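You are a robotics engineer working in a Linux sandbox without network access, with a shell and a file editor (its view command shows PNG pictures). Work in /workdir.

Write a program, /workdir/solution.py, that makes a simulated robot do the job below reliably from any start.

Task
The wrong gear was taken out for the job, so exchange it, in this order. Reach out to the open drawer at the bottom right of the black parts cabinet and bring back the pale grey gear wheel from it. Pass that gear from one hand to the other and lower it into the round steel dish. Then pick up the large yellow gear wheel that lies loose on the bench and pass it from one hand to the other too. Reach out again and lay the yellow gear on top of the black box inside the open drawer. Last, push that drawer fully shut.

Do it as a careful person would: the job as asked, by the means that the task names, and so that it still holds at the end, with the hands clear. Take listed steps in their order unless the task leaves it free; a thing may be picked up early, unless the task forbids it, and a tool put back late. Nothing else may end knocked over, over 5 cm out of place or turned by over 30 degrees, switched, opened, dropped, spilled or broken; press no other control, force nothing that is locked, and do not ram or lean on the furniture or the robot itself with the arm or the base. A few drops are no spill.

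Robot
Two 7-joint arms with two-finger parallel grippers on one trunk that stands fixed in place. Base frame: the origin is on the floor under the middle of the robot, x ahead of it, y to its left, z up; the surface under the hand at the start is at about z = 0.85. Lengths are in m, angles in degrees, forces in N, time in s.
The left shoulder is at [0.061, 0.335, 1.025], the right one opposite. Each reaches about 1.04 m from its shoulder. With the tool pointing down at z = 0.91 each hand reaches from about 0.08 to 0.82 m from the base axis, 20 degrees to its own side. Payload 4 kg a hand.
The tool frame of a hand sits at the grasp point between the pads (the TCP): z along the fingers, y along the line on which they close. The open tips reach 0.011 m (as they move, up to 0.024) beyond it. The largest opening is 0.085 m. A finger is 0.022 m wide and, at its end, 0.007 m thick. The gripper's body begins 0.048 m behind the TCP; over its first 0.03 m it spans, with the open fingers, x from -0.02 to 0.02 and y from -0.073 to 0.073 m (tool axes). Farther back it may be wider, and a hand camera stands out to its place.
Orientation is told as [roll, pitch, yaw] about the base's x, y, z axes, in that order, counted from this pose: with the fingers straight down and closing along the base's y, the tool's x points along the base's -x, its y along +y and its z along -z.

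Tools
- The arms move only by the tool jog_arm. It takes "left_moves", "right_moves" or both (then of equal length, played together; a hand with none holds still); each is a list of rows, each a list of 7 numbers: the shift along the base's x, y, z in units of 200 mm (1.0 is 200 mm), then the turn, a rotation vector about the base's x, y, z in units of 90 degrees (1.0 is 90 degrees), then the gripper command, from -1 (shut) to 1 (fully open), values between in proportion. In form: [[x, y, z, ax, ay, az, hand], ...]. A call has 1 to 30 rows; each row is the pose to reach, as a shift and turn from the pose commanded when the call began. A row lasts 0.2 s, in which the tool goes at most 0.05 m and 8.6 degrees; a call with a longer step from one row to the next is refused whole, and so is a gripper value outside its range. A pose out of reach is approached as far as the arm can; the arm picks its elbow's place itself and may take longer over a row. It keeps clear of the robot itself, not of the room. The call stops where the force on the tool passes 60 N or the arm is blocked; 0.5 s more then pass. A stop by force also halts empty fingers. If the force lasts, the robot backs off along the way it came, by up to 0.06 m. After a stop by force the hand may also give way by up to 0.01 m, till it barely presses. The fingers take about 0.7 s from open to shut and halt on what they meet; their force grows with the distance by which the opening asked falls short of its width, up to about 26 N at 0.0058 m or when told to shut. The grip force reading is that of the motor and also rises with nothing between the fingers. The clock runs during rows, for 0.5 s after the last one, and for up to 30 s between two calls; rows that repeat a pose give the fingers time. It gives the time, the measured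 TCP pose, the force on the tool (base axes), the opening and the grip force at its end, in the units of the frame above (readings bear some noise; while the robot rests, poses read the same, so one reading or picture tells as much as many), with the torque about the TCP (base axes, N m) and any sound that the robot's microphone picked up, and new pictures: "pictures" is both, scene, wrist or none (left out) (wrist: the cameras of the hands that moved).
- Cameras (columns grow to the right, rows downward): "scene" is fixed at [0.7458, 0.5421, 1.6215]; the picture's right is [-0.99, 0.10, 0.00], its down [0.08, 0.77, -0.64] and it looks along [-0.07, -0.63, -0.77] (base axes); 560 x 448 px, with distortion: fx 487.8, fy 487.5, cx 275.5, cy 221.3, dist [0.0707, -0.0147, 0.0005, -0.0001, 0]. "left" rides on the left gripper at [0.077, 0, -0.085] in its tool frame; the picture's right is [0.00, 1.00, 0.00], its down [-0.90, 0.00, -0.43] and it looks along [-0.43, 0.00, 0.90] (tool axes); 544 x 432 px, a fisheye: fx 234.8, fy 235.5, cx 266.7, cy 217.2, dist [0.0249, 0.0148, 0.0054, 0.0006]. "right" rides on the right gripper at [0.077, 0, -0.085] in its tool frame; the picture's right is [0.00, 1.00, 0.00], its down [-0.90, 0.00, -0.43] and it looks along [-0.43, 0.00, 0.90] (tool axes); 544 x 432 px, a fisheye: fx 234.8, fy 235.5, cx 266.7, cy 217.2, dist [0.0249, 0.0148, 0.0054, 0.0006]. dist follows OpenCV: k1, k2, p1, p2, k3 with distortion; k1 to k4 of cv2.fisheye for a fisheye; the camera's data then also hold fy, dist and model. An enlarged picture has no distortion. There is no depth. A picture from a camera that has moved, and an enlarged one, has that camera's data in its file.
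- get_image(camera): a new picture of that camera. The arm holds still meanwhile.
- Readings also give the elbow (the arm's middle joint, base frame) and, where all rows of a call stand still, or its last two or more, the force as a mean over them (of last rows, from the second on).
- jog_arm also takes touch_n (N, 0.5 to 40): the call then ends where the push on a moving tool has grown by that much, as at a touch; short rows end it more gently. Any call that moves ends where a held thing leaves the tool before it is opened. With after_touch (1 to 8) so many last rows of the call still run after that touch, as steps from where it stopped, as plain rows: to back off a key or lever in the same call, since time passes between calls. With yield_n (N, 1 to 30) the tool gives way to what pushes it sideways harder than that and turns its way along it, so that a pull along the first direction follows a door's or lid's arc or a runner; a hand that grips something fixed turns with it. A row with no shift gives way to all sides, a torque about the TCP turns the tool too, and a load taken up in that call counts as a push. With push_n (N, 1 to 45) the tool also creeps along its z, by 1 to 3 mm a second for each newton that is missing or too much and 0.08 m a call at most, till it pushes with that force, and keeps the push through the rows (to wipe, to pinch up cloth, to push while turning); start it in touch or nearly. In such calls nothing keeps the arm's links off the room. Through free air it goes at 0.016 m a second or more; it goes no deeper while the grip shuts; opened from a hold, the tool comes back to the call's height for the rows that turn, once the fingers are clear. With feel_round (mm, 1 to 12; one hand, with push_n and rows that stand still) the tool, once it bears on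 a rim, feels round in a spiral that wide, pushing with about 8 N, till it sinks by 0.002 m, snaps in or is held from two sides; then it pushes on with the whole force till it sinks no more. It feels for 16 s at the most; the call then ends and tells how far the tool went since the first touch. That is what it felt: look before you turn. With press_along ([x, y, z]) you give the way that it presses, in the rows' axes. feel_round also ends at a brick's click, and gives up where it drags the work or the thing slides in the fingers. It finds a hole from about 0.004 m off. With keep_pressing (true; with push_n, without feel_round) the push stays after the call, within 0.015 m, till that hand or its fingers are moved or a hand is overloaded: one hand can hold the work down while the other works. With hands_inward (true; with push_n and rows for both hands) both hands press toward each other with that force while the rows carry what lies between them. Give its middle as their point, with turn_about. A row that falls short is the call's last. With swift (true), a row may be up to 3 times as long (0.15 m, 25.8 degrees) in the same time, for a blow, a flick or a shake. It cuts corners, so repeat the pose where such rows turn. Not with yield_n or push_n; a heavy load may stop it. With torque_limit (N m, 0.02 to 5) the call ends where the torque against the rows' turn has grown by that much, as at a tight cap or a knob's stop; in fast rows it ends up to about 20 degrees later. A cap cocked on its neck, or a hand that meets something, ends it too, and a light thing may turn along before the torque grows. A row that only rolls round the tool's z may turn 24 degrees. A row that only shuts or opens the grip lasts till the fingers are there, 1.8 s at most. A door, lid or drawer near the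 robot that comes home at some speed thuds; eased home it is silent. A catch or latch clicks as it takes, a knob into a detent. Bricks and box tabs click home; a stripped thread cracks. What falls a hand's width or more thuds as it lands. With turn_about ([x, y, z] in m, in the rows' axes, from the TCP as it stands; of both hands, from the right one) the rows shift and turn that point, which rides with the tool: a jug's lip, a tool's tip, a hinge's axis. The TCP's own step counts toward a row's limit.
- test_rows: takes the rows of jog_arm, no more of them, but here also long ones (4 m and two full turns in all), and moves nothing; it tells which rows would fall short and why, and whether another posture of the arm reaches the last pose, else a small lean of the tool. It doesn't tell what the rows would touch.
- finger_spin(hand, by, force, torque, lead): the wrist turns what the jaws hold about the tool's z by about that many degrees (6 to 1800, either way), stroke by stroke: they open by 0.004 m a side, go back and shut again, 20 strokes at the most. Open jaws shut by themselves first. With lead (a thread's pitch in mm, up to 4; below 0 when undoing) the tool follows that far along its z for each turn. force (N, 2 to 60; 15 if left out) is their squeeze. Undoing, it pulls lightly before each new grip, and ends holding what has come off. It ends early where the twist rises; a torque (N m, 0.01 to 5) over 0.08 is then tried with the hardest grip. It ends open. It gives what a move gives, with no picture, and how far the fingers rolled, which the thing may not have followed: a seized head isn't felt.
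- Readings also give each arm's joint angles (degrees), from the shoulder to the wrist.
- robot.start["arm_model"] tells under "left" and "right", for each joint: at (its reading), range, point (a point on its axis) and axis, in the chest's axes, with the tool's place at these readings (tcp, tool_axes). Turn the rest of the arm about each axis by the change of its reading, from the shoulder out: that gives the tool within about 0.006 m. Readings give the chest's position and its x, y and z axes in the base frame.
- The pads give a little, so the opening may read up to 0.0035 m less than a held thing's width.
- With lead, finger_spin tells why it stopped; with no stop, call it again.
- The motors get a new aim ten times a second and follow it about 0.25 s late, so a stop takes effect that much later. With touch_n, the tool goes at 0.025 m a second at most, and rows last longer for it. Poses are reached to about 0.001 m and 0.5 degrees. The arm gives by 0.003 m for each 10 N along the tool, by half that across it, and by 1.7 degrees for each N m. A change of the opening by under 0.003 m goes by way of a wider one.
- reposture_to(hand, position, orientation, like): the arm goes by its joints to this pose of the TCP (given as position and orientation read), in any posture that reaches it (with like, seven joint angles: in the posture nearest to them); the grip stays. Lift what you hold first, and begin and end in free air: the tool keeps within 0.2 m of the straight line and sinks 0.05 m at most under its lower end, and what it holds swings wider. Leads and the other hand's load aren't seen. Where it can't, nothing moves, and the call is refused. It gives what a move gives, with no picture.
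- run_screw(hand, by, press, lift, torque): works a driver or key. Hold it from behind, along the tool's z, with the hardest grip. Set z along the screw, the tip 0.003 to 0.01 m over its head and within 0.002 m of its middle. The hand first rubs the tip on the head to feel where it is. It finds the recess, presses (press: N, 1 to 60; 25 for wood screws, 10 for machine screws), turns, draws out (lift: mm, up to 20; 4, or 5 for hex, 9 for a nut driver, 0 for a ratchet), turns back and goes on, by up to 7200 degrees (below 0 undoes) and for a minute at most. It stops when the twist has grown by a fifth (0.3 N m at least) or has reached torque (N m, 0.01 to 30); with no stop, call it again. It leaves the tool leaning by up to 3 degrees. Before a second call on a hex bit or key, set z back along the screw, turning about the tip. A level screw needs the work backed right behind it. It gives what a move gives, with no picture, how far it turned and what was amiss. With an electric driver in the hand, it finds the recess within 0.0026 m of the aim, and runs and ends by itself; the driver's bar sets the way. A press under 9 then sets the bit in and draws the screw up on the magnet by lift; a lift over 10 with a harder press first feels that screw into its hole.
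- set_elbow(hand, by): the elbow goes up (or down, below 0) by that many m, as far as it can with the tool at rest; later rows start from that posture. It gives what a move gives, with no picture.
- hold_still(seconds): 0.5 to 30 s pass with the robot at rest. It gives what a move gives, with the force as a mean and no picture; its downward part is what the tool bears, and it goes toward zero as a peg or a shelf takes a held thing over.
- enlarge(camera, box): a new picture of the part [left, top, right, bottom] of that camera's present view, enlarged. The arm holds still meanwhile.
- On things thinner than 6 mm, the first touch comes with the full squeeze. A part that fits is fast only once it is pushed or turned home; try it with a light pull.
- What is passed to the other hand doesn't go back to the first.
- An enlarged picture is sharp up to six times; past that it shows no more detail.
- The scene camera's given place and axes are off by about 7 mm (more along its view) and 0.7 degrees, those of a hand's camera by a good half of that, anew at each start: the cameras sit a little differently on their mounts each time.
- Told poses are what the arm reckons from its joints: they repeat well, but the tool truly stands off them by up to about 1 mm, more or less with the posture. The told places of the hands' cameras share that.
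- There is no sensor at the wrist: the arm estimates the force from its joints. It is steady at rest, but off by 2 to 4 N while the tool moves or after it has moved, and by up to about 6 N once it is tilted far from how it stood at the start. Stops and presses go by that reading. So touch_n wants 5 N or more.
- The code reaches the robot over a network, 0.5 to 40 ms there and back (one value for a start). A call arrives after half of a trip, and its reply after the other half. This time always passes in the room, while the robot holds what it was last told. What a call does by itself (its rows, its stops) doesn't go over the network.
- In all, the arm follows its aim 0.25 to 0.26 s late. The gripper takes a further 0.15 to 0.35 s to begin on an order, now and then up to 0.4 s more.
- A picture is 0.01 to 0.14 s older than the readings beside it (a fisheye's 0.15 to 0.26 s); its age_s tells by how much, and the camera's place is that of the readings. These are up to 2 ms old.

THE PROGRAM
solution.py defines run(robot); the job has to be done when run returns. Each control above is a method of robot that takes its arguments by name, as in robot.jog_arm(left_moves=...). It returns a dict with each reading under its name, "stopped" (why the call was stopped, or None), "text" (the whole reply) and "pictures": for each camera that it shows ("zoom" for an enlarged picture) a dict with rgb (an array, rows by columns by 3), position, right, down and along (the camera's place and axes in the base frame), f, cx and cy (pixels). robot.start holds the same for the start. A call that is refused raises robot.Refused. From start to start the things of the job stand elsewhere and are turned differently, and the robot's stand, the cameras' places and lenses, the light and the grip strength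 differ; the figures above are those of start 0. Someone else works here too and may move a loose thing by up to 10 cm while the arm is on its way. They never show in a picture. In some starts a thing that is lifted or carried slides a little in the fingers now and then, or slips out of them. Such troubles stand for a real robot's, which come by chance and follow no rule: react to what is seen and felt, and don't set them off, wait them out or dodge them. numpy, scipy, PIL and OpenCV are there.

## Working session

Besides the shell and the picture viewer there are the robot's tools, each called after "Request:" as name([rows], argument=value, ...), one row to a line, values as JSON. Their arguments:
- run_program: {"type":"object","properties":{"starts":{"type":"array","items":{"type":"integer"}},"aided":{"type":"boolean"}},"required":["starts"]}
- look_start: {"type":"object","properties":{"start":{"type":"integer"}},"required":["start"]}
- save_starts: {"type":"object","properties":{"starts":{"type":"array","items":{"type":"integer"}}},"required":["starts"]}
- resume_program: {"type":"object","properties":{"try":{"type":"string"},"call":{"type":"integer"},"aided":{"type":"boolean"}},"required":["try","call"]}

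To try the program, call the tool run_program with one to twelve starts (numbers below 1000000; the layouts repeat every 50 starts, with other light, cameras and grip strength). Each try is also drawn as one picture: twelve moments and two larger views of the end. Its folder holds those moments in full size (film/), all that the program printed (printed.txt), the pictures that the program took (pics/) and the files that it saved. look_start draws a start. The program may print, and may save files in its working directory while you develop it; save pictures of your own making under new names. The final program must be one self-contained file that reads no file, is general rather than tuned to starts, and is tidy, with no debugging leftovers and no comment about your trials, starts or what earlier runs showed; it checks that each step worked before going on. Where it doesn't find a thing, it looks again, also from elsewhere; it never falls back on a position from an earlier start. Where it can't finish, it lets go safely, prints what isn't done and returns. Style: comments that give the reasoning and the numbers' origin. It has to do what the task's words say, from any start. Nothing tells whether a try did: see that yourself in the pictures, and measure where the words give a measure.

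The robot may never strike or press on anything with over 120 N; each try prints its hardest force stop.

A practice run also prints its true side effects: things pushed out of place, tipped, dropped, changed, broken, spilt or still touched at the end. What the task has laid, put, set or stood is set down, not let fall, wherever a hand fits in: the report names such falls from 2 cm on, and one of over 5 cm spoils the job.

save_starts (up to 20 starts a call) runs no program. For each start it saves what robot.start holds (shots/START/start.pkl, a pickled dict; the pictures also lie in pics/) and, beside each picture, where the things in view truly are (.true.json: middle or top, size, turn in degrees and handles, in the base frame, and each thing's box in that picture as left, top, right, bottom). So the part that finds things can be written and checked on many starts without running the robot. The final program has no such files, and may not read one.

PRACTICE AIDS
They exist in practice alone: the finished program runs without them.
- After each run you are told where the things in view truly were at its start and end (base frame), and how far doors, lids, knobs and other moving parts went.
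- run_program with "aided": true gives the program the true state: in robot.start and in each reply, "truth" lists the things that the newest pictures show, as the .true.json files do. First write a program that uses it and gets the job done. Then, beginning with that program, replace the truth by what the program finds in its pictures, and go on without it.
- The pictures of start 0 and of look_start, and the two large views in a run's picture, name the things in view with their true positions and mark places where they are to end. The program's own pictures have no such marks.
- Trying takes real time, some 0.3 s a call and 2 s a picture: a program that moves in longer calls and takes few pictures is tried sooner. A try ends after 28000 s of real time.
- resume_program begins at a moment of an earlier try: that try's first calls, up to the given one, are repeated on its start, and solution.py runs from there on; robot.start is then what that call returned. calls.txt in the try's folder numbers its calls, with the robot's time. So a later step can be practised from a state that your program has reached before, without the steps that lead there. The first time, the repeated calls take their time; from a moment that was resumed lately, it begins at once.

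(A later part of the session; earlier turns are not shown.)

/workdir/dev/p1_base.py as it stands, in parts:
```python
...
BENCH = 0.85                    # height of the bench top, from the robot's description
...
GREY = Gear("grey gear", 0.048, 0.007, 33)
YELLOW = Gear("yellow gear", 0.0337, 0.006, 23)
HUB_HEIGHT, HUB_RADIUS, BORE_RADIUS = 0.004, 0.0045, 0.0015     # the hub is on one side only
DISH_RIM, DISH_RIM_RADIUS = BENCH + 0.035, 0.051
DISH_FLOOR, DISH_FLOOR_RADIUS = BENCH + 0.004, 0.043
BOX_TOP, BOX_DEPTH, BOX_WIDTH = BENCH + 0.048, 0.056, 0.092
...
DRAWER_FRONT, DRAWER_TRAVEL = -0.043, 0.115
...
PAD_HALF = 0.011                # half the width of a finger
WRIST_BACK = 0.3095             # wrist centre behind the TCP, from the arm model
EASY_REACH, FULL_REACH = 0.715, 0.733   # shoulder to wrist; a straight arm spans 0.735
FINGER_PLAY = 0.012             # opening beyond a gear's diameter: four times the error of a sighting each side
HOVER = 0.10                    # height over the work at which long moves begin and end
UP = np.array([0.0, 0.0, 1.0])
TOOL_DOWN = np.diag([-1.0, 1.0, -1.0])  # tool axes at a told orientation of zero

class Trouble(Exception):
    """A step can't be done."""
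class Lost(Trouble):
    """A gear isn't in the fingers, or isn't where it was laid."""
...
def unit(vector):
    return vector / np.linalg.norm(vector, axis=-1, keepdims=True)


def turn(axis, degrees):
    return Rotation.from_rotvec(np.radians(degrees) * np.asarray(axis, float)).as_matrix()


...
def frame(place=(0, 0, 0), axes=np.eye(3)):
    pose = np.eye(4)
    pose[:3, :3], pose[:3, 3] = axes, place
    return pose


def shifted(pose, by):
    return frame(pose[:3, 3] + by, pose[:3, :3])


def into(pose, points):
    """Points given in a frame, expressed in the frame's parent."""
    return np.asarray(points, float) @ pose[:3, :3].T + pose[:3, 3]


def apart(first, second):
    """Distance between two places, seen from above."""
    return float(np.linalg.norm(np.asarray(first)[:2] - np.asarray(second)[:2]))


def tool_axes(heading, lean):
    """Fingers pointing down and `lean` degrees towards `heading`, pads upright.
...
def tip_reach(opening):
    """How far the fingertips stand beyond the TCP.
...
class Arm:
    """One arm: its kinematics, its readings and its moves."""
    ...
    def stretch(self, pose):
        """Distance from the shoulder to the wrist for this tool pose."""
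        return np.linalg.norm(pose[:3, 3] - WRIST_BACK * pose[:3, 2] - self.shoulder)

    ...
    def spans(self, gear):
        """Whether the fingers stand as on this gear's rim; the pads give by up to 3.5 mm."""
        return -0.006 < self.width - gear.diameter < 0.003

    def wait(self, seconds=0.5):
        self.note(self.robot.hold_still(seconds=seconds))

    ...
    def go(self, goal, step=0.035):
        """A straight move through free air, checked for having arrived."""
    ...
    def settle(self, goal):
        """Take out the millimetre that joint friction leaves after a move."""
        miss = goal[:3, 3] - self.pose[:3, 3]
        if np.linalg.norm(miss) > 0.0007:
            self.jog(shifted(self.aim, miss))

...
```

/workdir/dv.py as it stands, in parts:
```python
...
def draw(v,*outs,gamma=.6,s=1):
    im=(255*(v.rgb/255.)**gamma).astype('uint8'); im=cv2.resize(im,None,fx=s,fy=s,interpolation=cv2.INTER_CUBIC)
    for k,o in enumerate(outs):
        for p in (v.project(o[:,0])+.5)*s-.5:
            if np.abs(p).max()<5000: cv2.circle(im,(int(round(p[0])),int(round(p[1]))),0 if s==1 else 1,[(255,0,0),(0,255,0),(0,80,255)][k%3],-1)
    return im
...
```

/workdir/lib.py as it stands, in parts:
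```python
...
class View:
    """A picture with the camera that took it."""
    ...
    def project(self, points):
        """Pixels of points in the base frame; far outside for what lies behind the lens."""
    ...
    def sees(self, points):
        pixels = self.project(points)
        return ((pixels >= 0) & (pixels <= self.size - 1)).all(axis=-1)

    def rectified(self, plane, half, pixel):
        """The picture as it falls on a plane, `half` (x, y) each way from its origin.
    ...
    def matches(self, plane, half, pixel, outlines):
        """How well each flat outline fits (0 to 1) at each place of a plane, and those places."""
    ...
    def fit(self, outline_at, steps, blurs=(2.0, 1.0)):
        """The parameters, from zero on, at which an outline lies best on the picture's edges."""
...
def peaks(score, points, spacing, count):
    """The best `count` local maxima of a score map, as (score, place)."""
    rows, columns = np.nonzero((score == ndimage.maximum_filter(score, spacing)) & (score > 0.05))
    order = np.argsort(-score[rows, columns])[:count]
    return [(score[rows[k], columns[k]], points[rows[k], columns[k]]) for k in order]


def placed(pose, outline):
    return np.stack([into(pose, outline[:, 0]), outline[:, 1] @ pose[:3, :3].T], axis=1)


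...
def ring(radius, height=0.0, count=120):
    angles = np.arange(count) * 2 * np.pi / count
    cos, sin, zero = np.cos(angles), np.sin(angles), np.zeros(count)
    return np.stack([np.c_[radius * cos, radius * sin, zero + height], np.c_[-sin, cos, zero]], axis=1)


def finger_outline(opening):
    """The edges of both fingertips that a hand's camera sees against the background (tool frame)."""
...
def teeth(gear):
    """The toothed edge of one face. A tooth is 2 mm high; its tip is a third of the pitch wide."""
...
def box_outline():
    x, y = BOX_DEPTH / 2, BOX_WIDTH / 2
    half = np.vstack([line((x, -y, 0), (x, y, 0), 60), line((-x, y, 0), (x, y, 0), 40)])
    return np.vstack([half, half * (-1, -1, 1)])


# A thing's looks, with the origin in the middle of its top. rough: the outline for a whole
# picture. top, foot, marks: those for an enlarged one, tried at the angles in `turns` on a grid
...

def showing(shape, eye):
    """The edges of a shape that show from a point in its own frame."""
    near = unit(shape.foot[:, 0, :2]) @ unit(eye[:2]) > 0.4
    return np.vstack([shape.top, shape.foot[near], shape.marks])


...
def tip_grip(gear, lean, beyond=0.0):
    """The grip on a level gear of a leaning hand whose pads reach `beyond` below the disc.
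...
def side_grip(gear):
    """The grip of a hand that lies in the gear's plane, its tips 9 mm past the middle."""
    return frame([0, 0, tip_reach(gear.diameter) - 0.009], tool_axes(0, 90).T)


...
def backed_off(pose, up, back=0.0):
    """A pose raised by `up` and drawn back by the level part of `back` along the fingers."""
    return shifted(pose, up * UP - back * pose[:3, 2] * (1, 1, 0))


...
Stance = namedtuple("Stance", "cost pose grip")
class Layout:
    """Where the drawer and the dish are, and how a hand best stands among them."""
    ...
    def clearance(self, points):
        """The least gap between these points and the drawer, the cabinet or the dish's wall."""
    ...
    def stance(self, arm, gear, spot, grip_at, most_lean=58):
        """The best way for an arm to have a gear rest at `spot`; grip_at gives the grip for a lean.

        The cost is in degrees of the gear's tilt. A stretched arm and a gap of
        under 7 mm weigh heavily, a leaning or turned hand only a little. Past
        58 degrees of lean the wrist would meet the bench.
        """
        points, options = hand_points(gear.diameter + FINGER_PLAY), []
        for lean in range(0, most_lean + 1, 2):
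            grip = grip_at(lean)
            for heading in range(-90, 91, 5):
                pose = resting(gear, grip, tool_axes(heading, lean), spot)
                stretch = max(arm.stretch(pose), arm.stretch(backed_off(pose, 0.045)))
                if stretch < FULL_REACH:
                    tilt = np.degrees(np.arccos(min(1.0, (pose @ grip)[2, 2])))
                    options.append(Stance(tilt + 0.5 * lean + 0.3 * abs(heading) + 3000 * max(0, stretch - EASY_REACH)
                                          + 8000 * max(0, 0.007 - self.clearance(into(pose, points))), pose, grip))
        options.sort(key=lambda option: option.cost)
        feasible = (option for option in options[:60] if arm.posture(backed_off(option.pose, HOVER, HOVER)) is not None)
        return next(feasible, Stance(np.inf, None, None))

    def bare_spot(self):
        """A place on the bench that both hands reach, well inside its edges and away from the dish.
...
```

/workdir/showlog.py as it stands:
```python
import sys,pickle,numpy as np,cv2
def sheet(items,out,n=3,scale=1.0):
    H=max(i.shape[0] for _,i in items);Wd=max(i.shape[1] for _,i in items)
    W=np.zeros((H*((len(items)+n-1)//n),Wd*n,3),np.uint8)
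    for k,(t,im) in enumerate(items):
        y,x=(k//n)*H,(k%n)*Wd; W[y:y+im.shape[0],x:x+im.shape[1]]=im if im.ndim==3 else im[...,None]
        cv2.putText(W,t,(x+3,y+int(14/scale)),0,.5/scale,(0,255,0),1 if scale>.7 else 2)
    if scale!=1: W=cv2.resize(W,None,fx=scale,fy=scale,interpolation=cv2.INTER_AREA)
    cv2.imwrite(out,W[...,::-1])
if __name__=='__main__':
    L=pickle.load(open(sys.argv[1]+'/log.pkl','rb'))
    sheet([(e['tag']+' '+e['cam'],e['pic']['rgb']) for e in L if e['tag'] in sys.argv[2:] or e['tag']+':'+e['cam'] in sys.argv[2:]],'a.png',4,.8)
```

```bash
cd /workdir && python3 - <<'E'
s=open('dev/p3_plan.py').read()
s=s.replace('''                stretch = max(arm.stretch(pose), arm.stretch(backed_off(pose, 0.045)))
                if stretch < FULL_REACH:
                    tilt = np.degrees(np.arccos(min(1.0, (pose @ grip)[2, 2])))
                    options.append(Stance(tilt + 0.5 * lean + 0.3 * abs(heading) + 3000 * max(0, stretch - EASY_REACH)
                                          + 8000 * max(0, 0.007 - self.clearance(into(pose, points))), pose, grip))
''','''                if arm.stretch(backed_off(pose, CLOSE)) < FULL_REACH - 0.004:
                    cost = (np.degrees(np.arccos(min(1.0, (pose @ grip)[2, 2]))) + 0.5 * lean + 0.3 * abs(heading)
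                            + 2000 * max(0, arm.stretch(pose) - EASY_REACH)
                            + 8000 * max(0, 0.007 - self.clearance(into(pose, points))))
                    options.append(Stance(cost, pose, grip))
''')
open('dev/p3_plan.py','w').write(s)
s=open('dev/p1_base.py').read()
s=s.replace("EASY_REACH, FULL_REACH = 0.715, 0.733","EASY_REACH, FULL_REACH = 0.700, 0.733")
s=s.replace('''UP = np.array([0.0, 0.0, 1.0])
''','''CLOSE = 0.04                    # height for the last look: just above the dish's rim and the drawer's walls
UP = np.array([0.0, 0.0, 1.0])
''')
open('dev/p1_base.py','w').write(s)
E
cat > dev/p2c_camera.py <<'E'


def yellowness(image):
    return (image[..., :2].min(axis=-1) - image[..., 2]) / (image.max(axis=-1) + 10)


# ------------------------------------------------------------------- cameras

# place: the middle of the thing's foot; heading: where its x points; hub_up: for gears.
Sighting = namedtuple("Sighting", "place heading hub_up")


class Camera:
    """The scene camera, or the one on an arm's hand."""

    def __init__(self, robot, arm=None):
        self.robot, self.arm = robot, arm
        self.name = arm.name if arm else "scene"
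        self.optics = robot.start["pictures"][self.name]
        self.lens = np.linalg.inv(self.carrier()) @ View(self.optics).pose

    def carrier(self):
        return self.arm.pose if self.arm else np.eye(4)

    def whole(self):
        if self.arm:
            self.arm.wait()             # a picture may be a quarter of a second older than the readings
        return View(self.robot.get_image(camera=self.name)["pictures"][self.name], self.carrier() @ self.lens)

    def enlarged(self, place, radius):
        """An enlarged view of what lies within `radius` of a place; None if that is out of sight."""
        if self.arm:
            self.arm.wait()
        whole = View(self.optics, self.carrier() @ self.lens)
        if not whole.sees(place):
            return None
        pixels = whole.project(place + ring(radius)[:, 0] @ whole.pose[:3, :3].T)
        half = np.clip(np.ptp(pixels, axis=0).max() / 2, 36, 130)   # under 36 it gains no detail
        corner = np.clip(whole.project(place) - half, 0, whole.size - 2 * half)
        reply = self.robot.enlarge(camera=self.name, box=[int(edge) for edge in (*corner, *(corner + 2 * half))])
        return View(reply["pictures"]["zoom"], whole.pose)

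    def calibrate(self):
        """Correct the lens's told place by where the open fingertips appear; says whether that worked."""
        view = self.enlarged(self.arm.pose[:3, 3], 0.062)
        fingers = placed(self.arm.pose, finger_outline(self.arm.width))

        def outline(shift):
            return fingers - [view.pose[:3, :3] @ shift, np.zeros(3)]

        grid = np.arange(-0.012, 0.0121, 0.001)         # three times the stated error
        rough = np.array(max(itertools.product(grid, grid, grid[::3]),
                             key=lambda shift: view.support(outline(shift), 2.0, 0.5).mean()))
        shift = rough + view.fit(lambda more: outline(rough + more), (0.0005, 0.0005, 0.001))
        if view.support(outline(shift), 1.0).mean() < 0.85:
            return False
        self.lens = self.lens @ frame(shift)
        return True

    def inspect(self, shape, near, spread):
        """A Sighting of the shape if it stands within `spread` of a place, or None."""
        top = near + shape.height * UP
        view = self.enlarged(top, np.abs(shape.top[:, 0]).max() + spread)
        if view is None:
            return None
        support, pose = pinpoint(view, shape, [frame(top)], spread)
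        if support < shape.sure:
            return None
        hub_up = len(shape.marks) == 0 or view.support(placed(pose, shape.marks), 1.0).mean() > 0.18
        height = shape.height + (0 if hub_up else HUB_HEIGHT)
        # A size tells the distance to a few percent, the level on which a thing stands does better.
        ray = pose[:3, 3] - view.pose[:3, 3]
        miss = near[2] + height - pose[2, 3]
        if abs(miss) < 0.003 + 0.03 * np.linalg.norm(ray):
            pose = shifted(pose, ray * miss / ray[2])
        return Sighting(pose[:3, 3] - height * UP, np.degrees(np.arctan2(pose[1, 0], pose[0, 0])), hub_up)

    def search(self, shape, levels):
        """A Sighting of the shape anywhere in reach on one of these levels, or None."""
        view, guesses = self.whole(), []
        for level in levels:
            area = frame([0.6, 0, level + shape.height]), (0.45, 0.7), 0.002
            scores, points = view.matches(*area, [shape.rough])
            score = scores[0]
            if shape is SHAPE_OF[YELLOW]:       # yellower than its surroundings, whatever the colour cast
                tint = cv2.resize(yellowness(view.rectified(*area)[0]), score.shape[::-1])
                score = score + 3 * (cv2.GaussianBlur(tint, (0, 0), 3) - cv2.GaussianBlur(tint, (0, 0), 15))
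            guesses += peaks(score, points, 15, 6)
        for _, guess in sorted(guesses, key=lambda entry: -entry[0]):
            sighting = self.inspect(shape, guess - shape.height * UP, 0.04)
            if sighting:
                return sighting
        return None

    def grip_seen(self, gear, expected):
        """The grip on the held gear as it is now; the expected one if the picture doesn't tell."""
        shape, tool, face = SHAPE_OF[gear], self.arm.pose, frame(gear.disc / 2 * UP)
        view = self.enlarged(into(tool, expected[:3, 3]), gear.diameter / 2 + 0.022)
        # Between the pads a gear can slide, and turn about the line on which they close.
        moves = [frame(lift * UP, turn([0, 1, 0], tilt))
                 for lift in np.arange(-0.008, 0.009, 0.004) for tilt in range(-36, 37, 6)]
        support, pose = pinpoint(view, shape, [tool @ expected @ move @ face for move in moves], 0.016, tilting=True)
        if support < shape.sure:
            return expected
        seen = np.linalg.inv(tool) @ pose @ np.linalg.inv(face)
        ahead = unit(np.cross(expected[:3, 1], seen[:3, 2]))
        return frame(seen[:3, 3], np.column_stack([ahead, np.cross(seen[:3, 2], ahead), seen[:3, 2]]))
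E
python3 - <<'E'
s=open('/workdir/dev/p2b_shapes.py').read()
a=s.index('# A thing'); b=s.index('def showing')
s=s[:a]+'''# A thing's looks, with the origin in the middle of its top, `height` over its foot. rough: the
# outline for a whole picture. top, foot, marks: those for an enlarged one, tried at the angles
# in `turns` on a grid of `pixel`. sure: the least support that counts as a find; it lies midway
# between what the thing itself gets and what shadows and other round things get.
Shape = namedtuple("Shape", "name height rough top foot marks turns pixel sure")
NOTHING = np.zeros((0, 2, 3))
HUB = np.vstack([ring(HUB_RADIUS, HUB_HEIGHT, 30), ring(BORE_RADIUS, HUB_HEIGHT, 30)])
DISH = Shape("steel dish", DISH_RIM - DISH_FLOOR, ring(DISH_RIM_RADIUS), ring(DISH_RIM_RADIUS, count=240),
             ring(DISH_FLOOR_RADIUS, DISH_FLOOR - DISH_RIM), NOTHING, [0], 0.0006, 0.55)
BOX = Shape("black box", 0.0, box_outline(), box_outline(), NOTHING, NOTHING, range(-12, 13, 2), 0.0008, 0.55)
SHAPE_OF = {gear: Shape(gear.name, gear.disc, ring(gear.diameter / 2 - 0.001), teeth(gear),
                        placed(frame(-gear.disc * UP), teeth(gear)), HUB,
                        np.arange(6) * 60 / gear.teeth, 0.0003, 0.38) for gear in (GREY, YELLOW)}


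'''+s[b:]
open('/workdir/dev/p2b_shapes.py','w').write(s)
E
cat > dev/p4_task.py <<'E'


# ------------------------------------------------------------------- the job

class Job:
    def __init__(self, robot):
        readings = dict(robot.start)
        self.arms = [Arm(robot, name, readings) for name in ("right", "left")]
        self.scene = Camera(robot)
        self.eyes = {arm: Camera(robot, arm) for arm in self.arms}
        self.layout = Layout()
        self.undone = ["grey gear into the dish", "yellow gear on to the box", "drawer shut"]

    def do(self):
        self.get_ready()
        self.deliver(GREY, [BOX_TOP, BENCH])
        self.undone.pop(0)
        self.deliver(YELLOW, [BENCH, BOX_TOP])
        self.undone.pop(0)
        self.shut_drawer()
        self.undone.pop(0)

    def other(self, arm):
        return self.arms[arm is self.arms[0]]

    def park(self, arm):
        """Out to its own side, clear of the work and of the scene camera's view."""
        if arm.pose[2, 3] < BENCH + HOVER + 0.03:       # first up and out of the dish or the drawer
            arm.go(backed_off(arm.pose, CLOSE), 0.015)
            arm.go(backed_off(arm.aim, HOVER - CLOSE, HOVER))
        pose = frame([0.38, 0.45 * arm.side, BENCH + 0.28], tool_axes(0, 10))
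        if np.linalg.norm(arm.pose[:3, 3] - pose[:3, 3]) > 0.01:
            arm.travel(pose)

    # -------------------------------------------------------------- looking

    def lookouts(self, arm):
        """Poses from which a hand's camera overlooks the bench on its own side and in the middle."""
        return [frame([x, y * arm.side, BENCH + 0.25], tool_axes(0, lean))
                for x, y, lean in ((0.5, 0.2, 25), (0.6, 0.03, 45), (0.4, 0.03, 5), (0.6, 0.3, 45))]

    def get_ready(self):
        """Set both hand cameras right, then find the box and the dish."""
        for arm in self.arms:           # apart first, since each hand is about to turn half round
            arm.go(shifted(arm.aim, (0, 0.3 * arm.side - arm.aim[1, 3], 0)))
        for arm in self.arms:
            for pose in self.lookouts(arm):     # the dark fingers need the pale bench behind them
                arm.travel(pose)
                if self.eyes[arm].calibrate():
                    break
            self.park(arm)
        # A dark oblong may be anything; the box is the one by the grey gear.
        gear = self.find(SHAPE_OF[GREY], [BOX_TOP, BENCH])
        self.note(BOX, self.scene.inspect(BOX, np.r_[gear.place[:2], BOX_TOP], 0.05) or self.find(BOX, [BOX_TOP]))
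        self.note(DISH, self.find(DISH, [DISH_FLOOR]))

    def find(self, shape, levels):
        """Look everywhere: with the scene camera, then with each hand's from several places."""
        sighting = self.scene.search(shape, levels)
        for turn_no, arm in itertools.product(range(4), self.arms):
            if not sighting and not arm.holding:
                arm.travel(self.lookouts(arm)[turn_no])
                sighting = self.eyes[arm].search(shape, levels)
                self.park(arm)
        if not sighting:
            raise Trouble(f"the {shape.name} is nowhere to be seen")
        return sighting

    def note(self, shape, sighting):
        """Keep the place of the dish or the box."""
        if shape is DISH:
            self.layout.dish = np.r_[sighting.place[:2], DISH_FLOOR]
        elif shape is BOX:
            self.layout.drawer = frame(np.r_[sighting.place[:2], BOX_TOP], turn(UP, sighting.heading))

    def home_in(self, arm, shape, place, plan):
        """Bring a hand to CLOSE over its work, following a thing that has moved; gives the Stance.

        plan(sighting) makes the Stance. The hand goes on only when two sightings
        in a row agree, and the second is from close by.
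        """
        eye, sighting, close = self.eyes[arm], Sighting(place, 0.0, True), False
        stance = plan(sighting)
        for _ in range(8):
            if stance.pose is None:
                raise Trouble(f"the {arm.name} hand can't reach the {shape.name}")
            if close:
                arm.go(backed_off(stance.pose, CLOSE))
            else:
                arm.travel(backed_off(stance.pose, HOVER, HOVER))
            before, sighting = sighting, eye.inspect(shape, sighting.place, 0.015 if close else 0.04)
            if sighting is None:
                if close:
                    arm.go(backed_off(stance.pose, HOVER, HOVER))
                sighting = eye.search(shape, [before.place[2]]) or self.find_again(arm, shape, before.place[2])
            self.note(shape, sighting)
            stance, moved = plan(sighting), apart(sighting.place, before.place)
            if close and moved < 0.003 and stance.pose is not None:
                return stance
            if close and moved > 0.01:
                arm.go(backed_off(arm.aim, HOVER - CLOSE, HOVER))
            close = moved < (0.01 if close else 0.03)
        raise Trouble(f"the {shape.name} doesn't stay in one place")

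    def find_again(self, arm, shape, level):
        self.park(arm)
        return self.find(shape, [level])

    # ------------------------------------------------------------- handling

    def deliver(self, gear, levels):
        """Pick a gear up, pass it over and lay it in its place; after a slip, go on from where it lies."""
        taker = None                    # once it is passed, only this hand may touch it
        for _ in range(6):
            try:
                sighting = self.find(SHAPE_OF[gear], levels)
                if taker is None:
                    giver = self.first_hand(gear, sighting)
                    grip, hub_up = self.pick(giver, gear, sighting)
                    grip = self.hand_over(giver, gear, grip, flip=gear is GREY or not hub_up)
                    taker = self.other(giver)
                    self.park(giver)
                else:
                    grip, hub_up = self.pick(taker, gear, sighting)
                self.lay_down(taker, gear, grip)
                self.park(taker)
                return
            except Lost as mishap:
                print(f"{mishap}; fetching it again")
                self.free_hands()
        raise Trouble(f"the {gear.name} keeps getting away")

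    def picking(self, arm, gear, sighting):
        # A hand that leans by over 44 degrees leaves no room for a second one at its side.
        beyond = 0.0 if sighting.hub_up else HUB_HEIGHT
        return self.layout.stance(arm, gear, sighting.place, lambda lean: tip_grip(gear, lean, beyond),
                                  44 if gear is YELLOW else 58)

    def laying(self, arm, gear, grip_at):
        return self.layout.stance(arm, gear, self.layout.dish if gear is GREY else self.layout.drawer[:3, 3], grip_at)

    def taking(self, taker, gear, flip):
        """The grip that the second hand needs in order to lay the gear down."""
        # Face to face the pads can go 5 mm past the disc, about as far as the hub that is then below.
        beyond = 0.005 if gear is GREY else 0.002
        return self.laying(taker, gear, lambda lean: tip_grip(gear, lean, beyond) if flip else side_grip(gear))

    def first_hand(self, gear, sighting):
        """The hand for which picking, together with the other's laying down, comes easier."""
        flip = gear is GREY or not sighting.hub_up
        costs = [self.picking(arm, gear, sighting).cost + self.taking(self.other(arm), gear, flip).cost
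                 for arm in self.arms]
        if min(costs) == np.inf:
            raise Trouble(f"the {gear.name} is out of reach")
        return self.arms[int(np.argmin(costs))]

    def pick(self, arm, gear, sighting):
        """Take a gear from where it lies; gives the grip, and whether the hub is up."""
        sightings = []

        def plan(seen):
            sightings.append(seen)
            return self.picking(arm, gear, seen)

        arm.grip(gear.diameter + 0.02)
        stance = self.home_in(arm, SHAPE_OF[gear], sighting.place, plan)
        arm.opening = gear.diameter + FINGER_PLAY
        arm.go(backed_off(stance.pose, 0.02), 0.012)
        if not arm.jog(backed_off(stance.pose, 0.003), 0.005, touch_n=12):
            raise Lost(f"the fingers met something over the {gear.name}")
        arm.settle(backed_off(stance.pose, 0.003))
        # The disc is thin, so the tips feel for the surface. They stand further out
        # once shut on the gear, and then are to be 0.3 mm off it.
        arm.jog(backed_off(arm.aim, -0.008), 0.002, touch_n=8)
        swing = (tip_reach(gear.diameter) - tip_reach(arm.opening)) * -stance.pose[2, 2]
        arm.jog(backed_off(stance.pose, arm.pose[2, 3] - stance.pose[2, 3] + swing + 0.0003))
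        arm.grip(0)
        if not arm.spans(gear):
            raise Lost(f"the fingers missed the {gear.name}")
        arm.holding = gear
        arm.go(backed_off(stance.pose, CLOSE), 0.015)
        arm.go(backed_off(stance.pose, HOVER - 0.01, 0.14))
        return self.eyes[arm].grip_seen(gear, stance.grip), sightings[-1].hub_up

    def hand_over(self, giver, gear, grip, flip):
        """Pass a gear to the other hand, which closes across the giver's fingers; gives its grip."""
        taker = self.other(giver)
        new_grip = self.taking(taker, gear, flip).grip
        if new_grip is None:
            raise Trouble(f"the {taker.name} hand can't reach the place for the {gear.name}")
        options = []
        for quarter in (90, -90):
            take = frame(axes=turn(UP, quarter) @ turn([1, 0, 0], 180 * flip)) @ np.linalg.inv(new_grip)
            options.append((*self.layout.meeting(giver, taker, grip, take), take))
        _, meeting, take = min(options, key=lambda option: option[0])
        if meeting is None:
            raise Trouble("the hands can't meet")
        way_in = UP if flip else take[:3, 2]    # in the gear's frame
        taker.grip(gear.diameter + 0.022)
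        giver.travel(meeting @ np.linalg.inv(grip))
        taker.travel(meeting @ shifted(take, -0.08 * way_in))
        taker.go(meeting @ shifted(take, -0.04 * way_in))
        # The gear may have slid on the way. The taker goes for it where it is now.
        grip = self.eyes[giver].grip_seen(gear, grip)
        meeting = giver.pose @ grip
        taker.go(meeting @ shifted(take, -0.03 * way_in))
        taker.go(meeting @ take, 0.006)
        taker.settle(meeting @ take)
        taker.grip(0)
        if not taker.spans(gear):
            raise Lost(f"the {taker.name} hand missed the {gear.name}")
        giver.holding = None
        giver.grip(gear.diameter + 0.016)
        giver.go(shifted(giver.aim, 0.06 * meeting[:3, 2]), 0.015)
        taker.holding = gear
        return new_grip

    def lay_down(self, arm, gear, grip):
        """Lower the held gear into the dish or on to the box till it touches, let go, and see that it lies there."""
        eye, target = self.eyes[arm], DISH if gear is GREY else BOX

        def place():
            return self.layout.dish if gear is GREY else self.layout.drawer[:3, 3]

        def plan(_):
            nonlocal grip
            grip = eye.grip_seen(gear, grip)
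            return self.laying(arm, gear, lambda lean: grip)

        for _ in range(3):
            stance = self.home_in(arm, target, place(), plan)
            arm.go(backed_off(stance.pose, CLOSE))
            if arm.jog(backed_off(stance.pose, 0.005), 0.005, touch_n=12):
                break
            arm.go(backed_off(stance.pose, CLOSE), 0.015)       # it met something on the way down
        else:
            raise Trouble(f"the way down to the {target.name} isn't free")
        arm.holding = None
        arm.jog(backed_off(arm.aim, -0.010), 0.002, touch_n=8)
        arm.jog(arm.pose)               # takes the push off
        arm.grip(gear.diameter + 0.008)
        arm.go(backed_off(stance.pose, CLOSE), 0.012)
        arm.go(backed_off(stance.pose, HOVER - 0.02, HOVER))
        seen = eye.inspect(SHAPE_OF[gear], place(), 0.03)
        if seen is None or apart(seen.place, place()) > 0.02 or abs(seen.place[2] - place()[2]) > 0.004:
            raise Lost(f"the {gear.name} doesn't lie well on the {target.name}")

    def free_hands(self):
        """Open both hands and park them. What is still between the fingers is set down on bare bench first."""
        for arm in self.arms:
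            arm.holding = None
            arm.wait(1.0)
        for arm in sorted(self.arms, key=lambda arm: arm.opening == 0 and arm.width > 0.003):
            if arm.opening == 0 and arm.width > 0.003 and arm.pose[2, 3] > BOX_TOP + 0.03:
                pose = frame(self.layout.bare_spot() + (HOVER + 0.03) * UP, tool_axes(0, 0))
                arm.travel(pose)
                arm.go(backed_off(pose, -0.06))
                arm.jog(backed_off(pose, -0.12), 0.003, touch_n=8)
            arm.grip(max(arm.width + 0.012, 0.05))
            self.park(arm)

    # --------------------------------------------------------------- drawer

    def shut_drawer(self):
        """Push the drawer's front with the shut fingertips till it goes no further."""
        arm = self.arms[int(self.layout.drawer[1, 3] > 0)]
        drawer = self.layout.drawer
        axes = drawer[:3, :3] @ tool_axes(0, 58)

        def pushed(way, up=0.0):
            """The pose in which the tips' front edge has pushed the drawer by `way`."""
            return frame(into(drawer, (DRAWER_FRONT + way, 0, up)) - axes @ (PAD_HALF, 0, tip_reach(0)), axes)

        def reached(pose):
            return (pose[:3, 3] - pushed(0)[:3, 3]) @ drawer[:3, 0]

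        arm.grip(0)
        arm.travel(pushed(-0.06, 0.06))
        arm.go(pushed(-0.03), 0.02)
        arm.jog(pushed(DRAWER_TRAVEL - 0.012), 0.005, touch_n=15)
        # The cabinet stands loose, so the last bit goes in small steps. The tips fall behind
        # their aim by 1 mm for about each newton; 4 mm more than in sliding is the drawer's stop.
        sliding, way = reached(arm.aim) - reached(arm.pose), reached(arm.aim)
        while way - reached(arm.pose) < sliding + 0.004 and way < DRAWER_TRAVEL + 0.03:
            way += 0.002
            arm.jog(pushed(way))
        travel = reached(arm.pose)
        arm.go(pushed(travel - 0.03), 0.015)
        arm.go(pushed(-0.03, 0.10))
        self.park(arm)
        if abs(travel - DRAWER_TRAVEL) > 0.008:
            raise Trouble(f"the drawer stopped after {travel:.3f} m")


def run(robot):
    job = Job(robot)
    try:
        job.do()
        print("The gears are exchanged and the drawer is shut.")
    except (Trouble, robot.Refused) as trouble:
        print(f"Stopped: {trouble}. Not done: {'; '.join(job.undone)}.")
        try:
            job.free_hands()
        except (Trouble, robot.Refused) as further:
            print(f"The hands aren't parked: {further}.")
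E
cat > dev/p9_log.py <<'E'


# ---- development logging only
import pickle, traceback, os
LOG, TRACE = [], []
class Spy:
    def __init__(self, robot): self._r = robot; self.truth = robot.start.get('truth'); self.clock=0; self.n=0
    def __getattr__(self, k):
        v = getattr(self._r, k)
        if k in ('start', 'Refused'): return v
        def call(**kw):
            r = v(**kw); self.n+=1; self.clock=r.get('clock',self.clock)
            if r.get('truth'): self.truth = r['truth']
            if r.get('stopped'): tr('stopped', k, str(r['stopped'])[:90])
            if r.get('sound'): tr('sound', r['sound'])
            return r
        return call
def tr(*a):
    TRACE.append(f"{SPY.clock:6.1f} #{SPY.n} " + ' '.join(str(x) for x in a))
def true_of(shape):
    key = {'steel dish': ('dish', .104), 'black box': ('project', .092), 'grey gear': ('gear wheel', .048), 'yellow gear': ('gear wheel', .034)}[shape.name]
    c = [t for t in SPY.truth or [] if key[0] in t['name'] and 'size' in t and abs(max(t['size']) - key[1]) < .005]
    return c[0] if c else None
def mm(x): return np.round(np.array(x) * 1000, 1).tolist()
_pin = pinpoint
def pinpoint(view, shape, planes, spread, tilting=False):
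    s, p = _pin(view, shape, planes, spread, tilting)
    hub = view.support(placed(p, shape.marks), 1.).mean() if len(shape.marks) else 0
    LOG.append(dict(rgb=view.rgb, focal=view.focal, centre=view.centre, pose=view.pose, shape=shape.name, planes=planes, spread=spread, tilting=tilting, support=s, found=p, truth=true_of(shape), clock=SPY.clock))
    t = true_of(shape)
    tr(f'  pin{len(LOG)-1}', shape.name, f'{s:.2f} hub {hub:.2f} z {p[2,3]:.4f}', t and (t['centre'], t['tilt']))
    return s, p
def wrap(cls, name, after=None):
    f = getattr(cls, name)
    def g(self, *a, **k):
        if after is None: tr(name, *[getattr(x, 'name', '') for x in a])
        r = f(self, *a, **k)
        if after: after(self, a, r)
        return r
    setattr(cls, name, g)
def a_ins(c, a, r):
    t = true_of(a[0])
    tr(' inspect', c.name, r and (r.place.round(4).tolist(), round(r.heading, 1) if a[0] is BOX else r.hub_up), 'err', r and t and mm(r.place[:2] - t['centre'][:2]))
def a_grip(c, a, r):
    d = np.linalg.inv(a[1]) @ r; t = true_of(SHAPE_OF[a[0]])
    tr(' grip', c.name, 'moved', mm(d[:3, 3]), np.degrees(np.arcsin(d[:2, 2])).round(1).tolist(), 'w', c.arm.width, 'err', t and mm((c.arm.pose @ r)[:3, 3] - t['centre']))
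def a_home(j, a, r):
    z = r.pose[:3, 2]; tr(' stance', a[0].name, f'cost {r.cost:.0f} lean {np.degrees(np.arccos(-z[2])):.0f} head {np.degrees(np.arctan2(r.pose[0,1], -r.pose[1,1])):.0f}')
wrap(Camera, 'inspect', a_ins); wrap(Camera, 'grip_seen', a_grip); wrap(Camera, 'calibrate', lambda c, a, r: tr(' calibrate', r, mm(c.lens[:3, 3])))
wrap(Job, 'home_in', a_home)
wrap(Arm, 'grip', lambda s, a, r: tr(' fingers', s.name, a, s.width, 'lag', mm(s.pose[:3, 3] - s.aim[:3, 3]), s.pose[:3, 3].round(4).tolist()))
for n in ('find', 'pick', 'hand_over', 'lay_down', 'free_hands', 'shut_drawer'): wrap(Job, n)
wrap(Camera, 'search')
_jog = Arm.jog
def jog(self, goal, step=.035, **k):
    r = _jog(self, goal, step, **k)
    if k or self.opening == 0 and not self.holding and self.width < .003: tr('  jog', self.name, k, r, 'miss', mm(self.pose[:3, 3] - goal[:3, 3]), self.readings[self.name + '_contact_force'])
    return r
Arm.jog = jog
_run = run
def run(robot):
    global SPY
    SPY = Spy(robot)
    try: _run(SPY)
    except Exception: tr(traceback.format_exc()); raise
    finally:
        pickle.dump(LOG, open('log.pkl', 'wb')); open('trace.txt', 'w').write('\n'.join(TRACE) + '\n')
E
cat > build.sh <<'E'
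#!/bin/bash
cd /workdir; cat dev/p1_base.py dev/p2_vision.py dev/p2b_shapes.py dev/p2c_camera.py dev/p3_plan.py dev/p4_task.py > lib.py
if [ "$1" = dev ]; then cat lib.py dev/p9_log.py > solution.py; else cp lib.py solution.py; fi
python3 -m py_compile solution.py && wc -l solution.py
E
chmod +x build.sh; ./build.sh dev; python3 -m pyflakes solution.py 2>&1 | head
```

```text
1081 solution.py
python3.13: No module named pyflakes
```

Request:
run_program(starts=[1,17], aided=true)

```text
start 1: the program did not end by itself; ended at 208 s after 127 calls; force stops 0; side effects: gear yellow tipped; gear yellow is still touched; picture: runs/010_start1/film.png
truly, at the start (base frame, m): large gear wheel middle [0.773, -0.031, 0.903], turned -90.0 degrees; parts dish middle [0.266, 0.305, 0.867], turned -15.0 degrees; large gear wheel middle [0.502, -0.075, 0.855], turned 123.0 degrees; project box middle [0.777, -0.029, 0.886], turned -90.0 degrees; bottom-row far-right drawer middle [0.803, -0.029, 0.889], slid to 0.115 (shut 0.0, open 0.118); sweep button middle [0.487, 0.508, 0.883], slid to -0.0 (shut 0.0, open 0.003); battery pack middle [0.541, 0.512, 0.896], turned -90.0 degrees; servo tester switch middle [0.487, 0.544, 0.882], turned to -12.0 degrees (shut -12.0, open 12.0); servo horn middle [0.549, 0.578, 0.921], turned to -0.0 degrees (shut -92.0, open 92.0); servo tester middle [0.515, 0.55, 0.884], turned -90.0 degrees; servo angle dial middle [0.491, 0.588, 0.889], turned to -0.0 degrees (shut -90.0, open 90.0)
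truly, at the end (base frame, m): large gear wheel middle [0.267, 0.305, 0.859], turned 0.0 degrees; parts dish middle [0.266, 0.305, 0.867], turned -15.0 degrees; large gear wheel middle [0.538, 0.016, 0.958], turned 132.0 degrees; project box middle [0.777, -0.029, 0.886], turned -90.0 degrees; bottom-row far-right drawer middle [0.803, -0.029, 0.889], slid to 0.1149 (shut 0.0, open 0.118); small motor middle [0.834, -0.043, 0.881], turned -10.0 degrees; narrow perfboard middle [0.88, -0.015, 0.962], turned -90.0 degrees; second-lowest-row far-right drawer middle [0.918, -0.029, 0.95], slid to 0.0 (shut 0.0, open 0.118); second-lowest-row centre-right drawer middle [0.918, 0.09, 0.95], slid to 0.0 (shut 0.0, open 0.118); third-lowest-row far-right drawer middle [0.918, -0.029, 1.011], slid to 0.0 (shut 0.0, open 0.118); third-lowest-row centre-right drawer middle [0.918, 0.09, 1.011], slid to 0.0 (shut 0.0, open 0.118); bottom-row centre-right drawer middle [0.918, 0.09, 0.889], slid to 0.0 (shut 0.0, open 0.118); fourth-lowest-row seventh-from-left drawer middle [0.919, 0.001, 1.067], slid to 0.0 (shut 0.0, open 0.118); fourth-lowest-row sixth-from-left drawer middle [0.919, 0.06, 1.067], slid to 0.0 (shut 0.0, open 0.118); fourth-lowest-row far-right drawer middle [0.919, -0.059, 1.067], slid to 0.0 (shut 0.0, open 0.118); fourth-lowest-row fifth-from-left drawer middle [0.919, 0.12, 1.067], slid to 0.0 (shut 0.0, open 0.118)
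truly, parts that move: bottom-row far-right drawer slides from 0 (shut) to 118 (open) mm: 115 at the start, 114.9 to 115 on the way, 114.9 at the end; sweep button slides from 0 (shut) to 3 (open) mm: -0 at the start, -0 to -0 on the way, -0 at the end; servo tester switch turns from -12 (shut) to 12 (open) degrees: -12 at the start, -12 to -12 on the way, -12 at the end; servo horn turns from -92 (shut) to 92 (open) degrees: -0 at the start, -0 to -0 on the way, -0 at the end; servo angle dial turns from -90 (shut) to 90 (open) degrees: -0 at the start, -0 to -0 on the way, -0 at the end; fifth-lowest-row far-right drawer slides from 0 (shut) to 118 (open) mm: 4 at the start, 4 to 4 on the way, 4 at the end; fourth-lowest-row far-right drawer slides from 0 (shut) to 118 (open) mm: 0 at the start, 0 to 0 on the way, 0 at the end; motors drawer slides from 0 (shut) to 118 (open) mm: 0 at the start, 0 to 0 on the way, 0 at the end

start 17: the program ran to its end; ended at 157 s after 90 calls; force stops 0; side effects: none; picture: runs/010_start17/film.png
truly, at the start (base frame, m): large gear wheel middle [0.923, -0.081, 0.903], turned -90.0 degrees; parts dish middle [0.689, 0.1, 0.867], turned -163.0 degrees; large gear wheel middle [0.781, -0.214, 0.855], turned -58.0 degrees; project box middle [0.927, -0.079, 0.886], turned -90.0 degrees; bottom-row far-right drawer middle [0.953, -0.079, 0.889], slid to 0.115 (shut 0.0, open 0.118); sweep button middle [0.637, 0.458, 0.883], slid to -0.0 (shut 0.0, open 0.003)
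truly, at the end (base frame, m): large gear wheel middle [0.691, 0.1, 0.859], turned -170.0 degrees; parts dish middle [0.689, 0.1, 0.867], turned -163.0 degrees; large gear wheel middle [0.781, -0.214, 0.855], turned -58.0 degrees; project box middle [0.926, -0.079, 0.886], turned -90.0 degrees; bottom-row far-right drawer middle [0.952, -0.079, 0.889], slid to 0.1159 (shut 0.0, open 0.118); sweep button middle [0.637, 0.458, 0.883], slid to -0.0 (shut 0.0, open 0.003); servo tester switch middle [0.637, 0.494, 0.882], turned to -12.0 degrees (shut -12.0, open 12.0); servo angle dial middle [0.641, 0.538, 0.889], turned to -0.0 degrees (shut -90.0, open 90.0); servo horn middle [0.699, 0.528, 0.921], turned to -0.0 degrees (shut -92.0, open 92.0); battery pack middle [0.691, 0.462, 0.896], turned -90.0 degrees; servo tester middle [0.665, 0.5, 0.884], turned -90.0 degrees; practice board middle [0.67, 0.64, 0.858], turned -86.0 degrees
truly, parts that move: bottom-row far-right drawer slides from 0 (shut) to 118 (open) mm: 115 at the start, 114.8 to 115.9 on the way, 115.9 at the end; sweep button slides from 0 (shut) to 3 (open) mm: -0 at the start, -0 to -0 on the way, -0 at the end; servo tester switch turns from -12 (shut) to 12 (open) degrees: -12 at the start, -12 to -12 on the way, -12 at the end; servo angle dial turns from -90 (shut) to 90 (open) degrees: -0 at the start, -0 to -0 on the way, -0 at the end; servo horn turns from -92 (shut) to 92 (open) degrees: -0 at the start, -0 to -0 on the way, -0 at the end; fourth-lowest-row far-right drawer slides from 0 (shut) to 118 (open) mm: 0 at the start, 0 to 0 on the way, 0 at the end; fifth-lowest-row far-right drawer slides from 0 (shut) to 118 (open) mm: 4 at the start, 4 to 4 on the way, 4 at the end; third-lowest-row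 far-right drawer slides from 0 (shut) to 118 (open) mm: 0 at the start, 0 to 0 on the way, 0 at the end
Stopped: the left hand didn't get to [0.692 0.1   1.055]. Not done: grey gear into the dish; yellow gear on to the box; drawer shut.
```

```bash
cd /workdir; ls runs/010_start1 runs/010_start17; cat runs/010_start1/printed.txt | tail; tail -5 runs/010_start1/calls.txt | cut -c1-300; cat runs/010_start17/trace.txt | cut -c1-170; wc -l lib.py
```

```text
runs/010_start1:
calls.txt
film
film.png
pics
printed.txt
solution.py

runs/010_start17:
calls.txt
film
film.png
log.pkl
pics
printed.txt
solution.py
trace.txt
123 201.5 s jog_arm
124 204.3 s reposture_to
125 206.7 s reposture_to
126 207.7 s hold_still
127 207.7 s enlarge
  16.8 #6  calibrate True [75.7, 0.9, -82.3]
  35.3 #12  calibrate True [80.7, -3.5, -83.5]
  40.2 #14 find grey gear 
  40.2 #14 search grey gear 
  40.2 #16   pin0 grey gear 0.66 hub 0.79 z 0.9008 ([0.923, -0.081, 0.903], 0)
  40.2 #16  inspect scene ([0.9266, -0.0817, 0.898], np.True_) err [3.6, -0.7]
  40.2 #17   pin1 black box 0.73 hub 0.00 z 0.8894 ([0.927, -0.079, 0.886], 0)
  40.2 #17  inspect scene ([0.9302, -0.0802, 0.898], np.float64(-0.3)) err [3.2, -1.2]
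  40.2 #17 find steel dish 
  40.2 #17 search steel dish 
  40.2 #19   pin2 steel dish 0.89 hub 0.00 z 0.8856 ([0.689, 0.1, 0.867], 0)
  40.2 #19  inspect scene ([0.6956, 0.0981, 0.854], True) err [6.6, -1.9]
  40.2 #19 find grey gear 
  40.2 #19 search grey gear 
  40.2 #21   pin3 grey gear 0.65 hub 0.81 z 0.9008 ([0.923, -0.081, 0.903], 0)
  40.2 #21  inspect scene ([0.9266, -0.0817, 0.898], np.True_) err [3.6, -0.7]
  40.2 #21 pick right grey gear 
  43.4 #22  fingers right (0.068,) 0.0683 lag [0.3, 0.4, 0.2] [0.3803, -0.4496, 1.1302]
  52.6 #28   pin4 grey gear 0.81 hub 0.92 z 0.9053 ([0.923, -0.081, 0.903], 0)
  52.6 #28  inspect right ([0.9236, -0.0802, 0.898], np.True_) err [0.6, 0.8]
  55.2 #31   pin5 grey gear 0.93 hub 0.96 z 0.9046 ([0.923, -0.081, 0.903], 0)
  55.2 #31  inspect right ([0.924, -0.0803, 0.898], np.True_) err [1.0, 0.7]
  55.2 #31  stance right cost 48 lean 42 head 10
  58.2 #33   jog right {'touch_n': 12} True miss [0.4, -0.5, -0.3] [0.0, -0.8, 1.5]
  59.8 #34   jog right {'touch_n': 8} True miss [0.7, 0.1, 2.4] [-0.7, -0.1, 2.2]
  63.8 #36  fingers right (0,) 0.0473 lag [0.1, -0.1, 0.6] [0.9176, -0.0815, 0.9214]
  68.2 #40   pin6 grey gear 0.67 hub 0.61 z 0.9943 ([0.83, -0.097, 0.994], 0)
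  68.2 #40  grip right moved [-1.1, -0.2, -1.2] [1.6, 0.2] w 0.0473 err [0.6, 0.1, -3.0]
  68.2 #40 hand_over right grey gear 
  72.9 #41  fingers left (0.07,) 0.0703 lag [0.0, 0.2, 0.3] [0.38, 0.4502, 1.1303]
  87.8 #49   pin7 grey gear 0.76 hub 0.95 z 0.9907 ([0.58, 0.003, 0.992], 110)
  87.8 #49  grip right moved [-0.0, 0.1, 0.3] [-0.5, 1.4] w 0.0473 err [-0.1, 2.6, -0.1]
  94.7 #52  fingers left (0,) 0.0473 lag [0.4, -0.0, 0.5] [0.5803, 0.0176, 0.9972]
  96.0 #53  fingers right (0.064,) 0.0641 lag [-0.0, 0.0, -0.1] [0.58, -0.0156, 0.9896]
 104.2 #57 lay_down left grey gear 
 105.2 #59   pin8 grey gear 0.61 hub -0.01 z 0.9924 ([0.58, 0.003, 0.991], 110)
 105.2 #59  grip left moved [-0.3, 0.2, -2.2] [1.4, 1.1] w 0.0473 err [0.1, 0.5, 0.1]
 115.8 #63   pin9 steel dish 0.66 hub 0.00 z 0.8853 ([0.689, 0.1, 0.867], 0)
 115.8 #63  inspect left ([0.6902, 0.1003, 0.854], True) err [1.2, 0.3]
 117.0 #65   pin10 grey gear 0.74 hub -0.04 z 0.9650 ([0.692, 0.098, 0.96], 178)
 117.0 #65  grip left moved [0.5, -0.1, 0.6] [-0.4, 0.4] w 0.0473 err [0.3, 0.5, 1.5]
 123.1 #68   pin11 steel dish 0.72 hub 0.00 z 0.8840 ([0.689, 0.1, 0.867], 0)
 123.1 #68  inspect left ([0.6914, 0.0998, 0.854], True) err [2.4, -0.2]
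 124.3 #70   pin12 grey gear 0.76 hub -0.03 z 0.9045 ([0.69, 0.1, 0.9], 178)
 124.3 #70  grip left moved [-0.2, 0.0, -0.1] [0.5, 0.1] w 0.0473 err [0.1, 0.6, 1.0]
 124.3 #70  stance left cost 26 lean 0 head 0
 131.4 #72   jog left {'touch_n': 12} True miss [-0.3, -0.1, -0.2] [0.3, 1.3, 0.5]
 133.4 #73 stopped jog_arm stopped in row 6 (left hand): the force on the tool changed by as much as was asked; the c
 133.4 #73   jog left {'touch_n': 8} False miss [-0.4, 0.0, 5.5] [-0.3, 2.8, 1.8]
 135.6 #75  fingers left (0.056,) 0.056 lag [0.3, 0.2, -0.2] [0.6914, 0.1001, 0.8757]
 138.9 #79   pin13 grey gear 0.90 hub -0.02 z 0.8649 ([0.691, 0.1, 0.859], 180)
 138.9 #79  inspect left ([0.6925, 0.1001, 0.854], np.False_) err [1.5, 0.1]
 141.8 #82 free_hands
 145.9 #85  fingers right (0.0761,) 0.0759 lag [0.4, -0.2, 0.0] [0.3804, -0.4502, 1.13]
 147.1 #86  fingers left (0.068,) 0.068 lag [-0.1, 0.2, 0.0] [0.6907, 0.1003, 1.0157]
1014 lib.py
```

```bash
cd /workdir && cat > showpin.py <<'E'
from dv import *
import sys
def load(r): return pickle.load(open(f'runs/{r}/log.pkl','rb'))
def view_of(e):
    return View(dict(rgb=e['rgb'],f=e['focal'][0],fy=e['focal'][1],cx=e['centre'][0],cy=e['centre'][1],right=[1,0,0],down=[0,1,0],along=[0,0,1],position=[0,0,0]),e['pose'])
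SH={s.name:s for s in (DISH,BOX,*SHAPE_OF.values())}
if __name__=='__main__':
    it=[]
    for a in sys.argv[1:]:
        r,ks=a.split(':'); L=load(r)
        for k in (range(len(L)) if ks=='all' else map(int,ks.split(','))):
            e=L[k]; v=view_of(e); im=draw(v,placed(e['found'],SH[e['shape']].top),gamma=.7)
            it.append((f"{k} {e['shape'][:6]} {e['support']:.2f}",im))
    sheet(it,'a.png',min(len(it),6 if len(it)>8 else 4),.55 if len(it)>8 else .75)
E
python3 showpin.py 010_start17:4,9,11,13
python3 - <<'E'
from dv import *
g=side_grip(YELLOW); eye=np.array([.077,0,-.085]); face=frame(UP*.003)
for t in (24,30,36,-30,-36):
    for l in (-.008,.008): print(t,l,into(np.linalg.inv(g@frame(l*UP,turn([0,1,0],t))@face),eye))
E
```

```text
24 -0.008 [-0.125  0.     0.034]
24 0.008 [-0.119  0.     0.02 ]
30 -0.008 [-0.129  0.     0.021]
30 0.008 [-0.121  0.     0.007]
36 -0.008 [-0.13   0.     0.007]
36 0.008 [-0.121  0.    -0.006]
-30 -0.008 [-0.044  0.     0.12 ]
-30 0.008 [-0.052  0.     0.106]
-36 -0.008 [-0.03   0.     0.124]
-36 0.008 [-0.04   0.     0.111]
```

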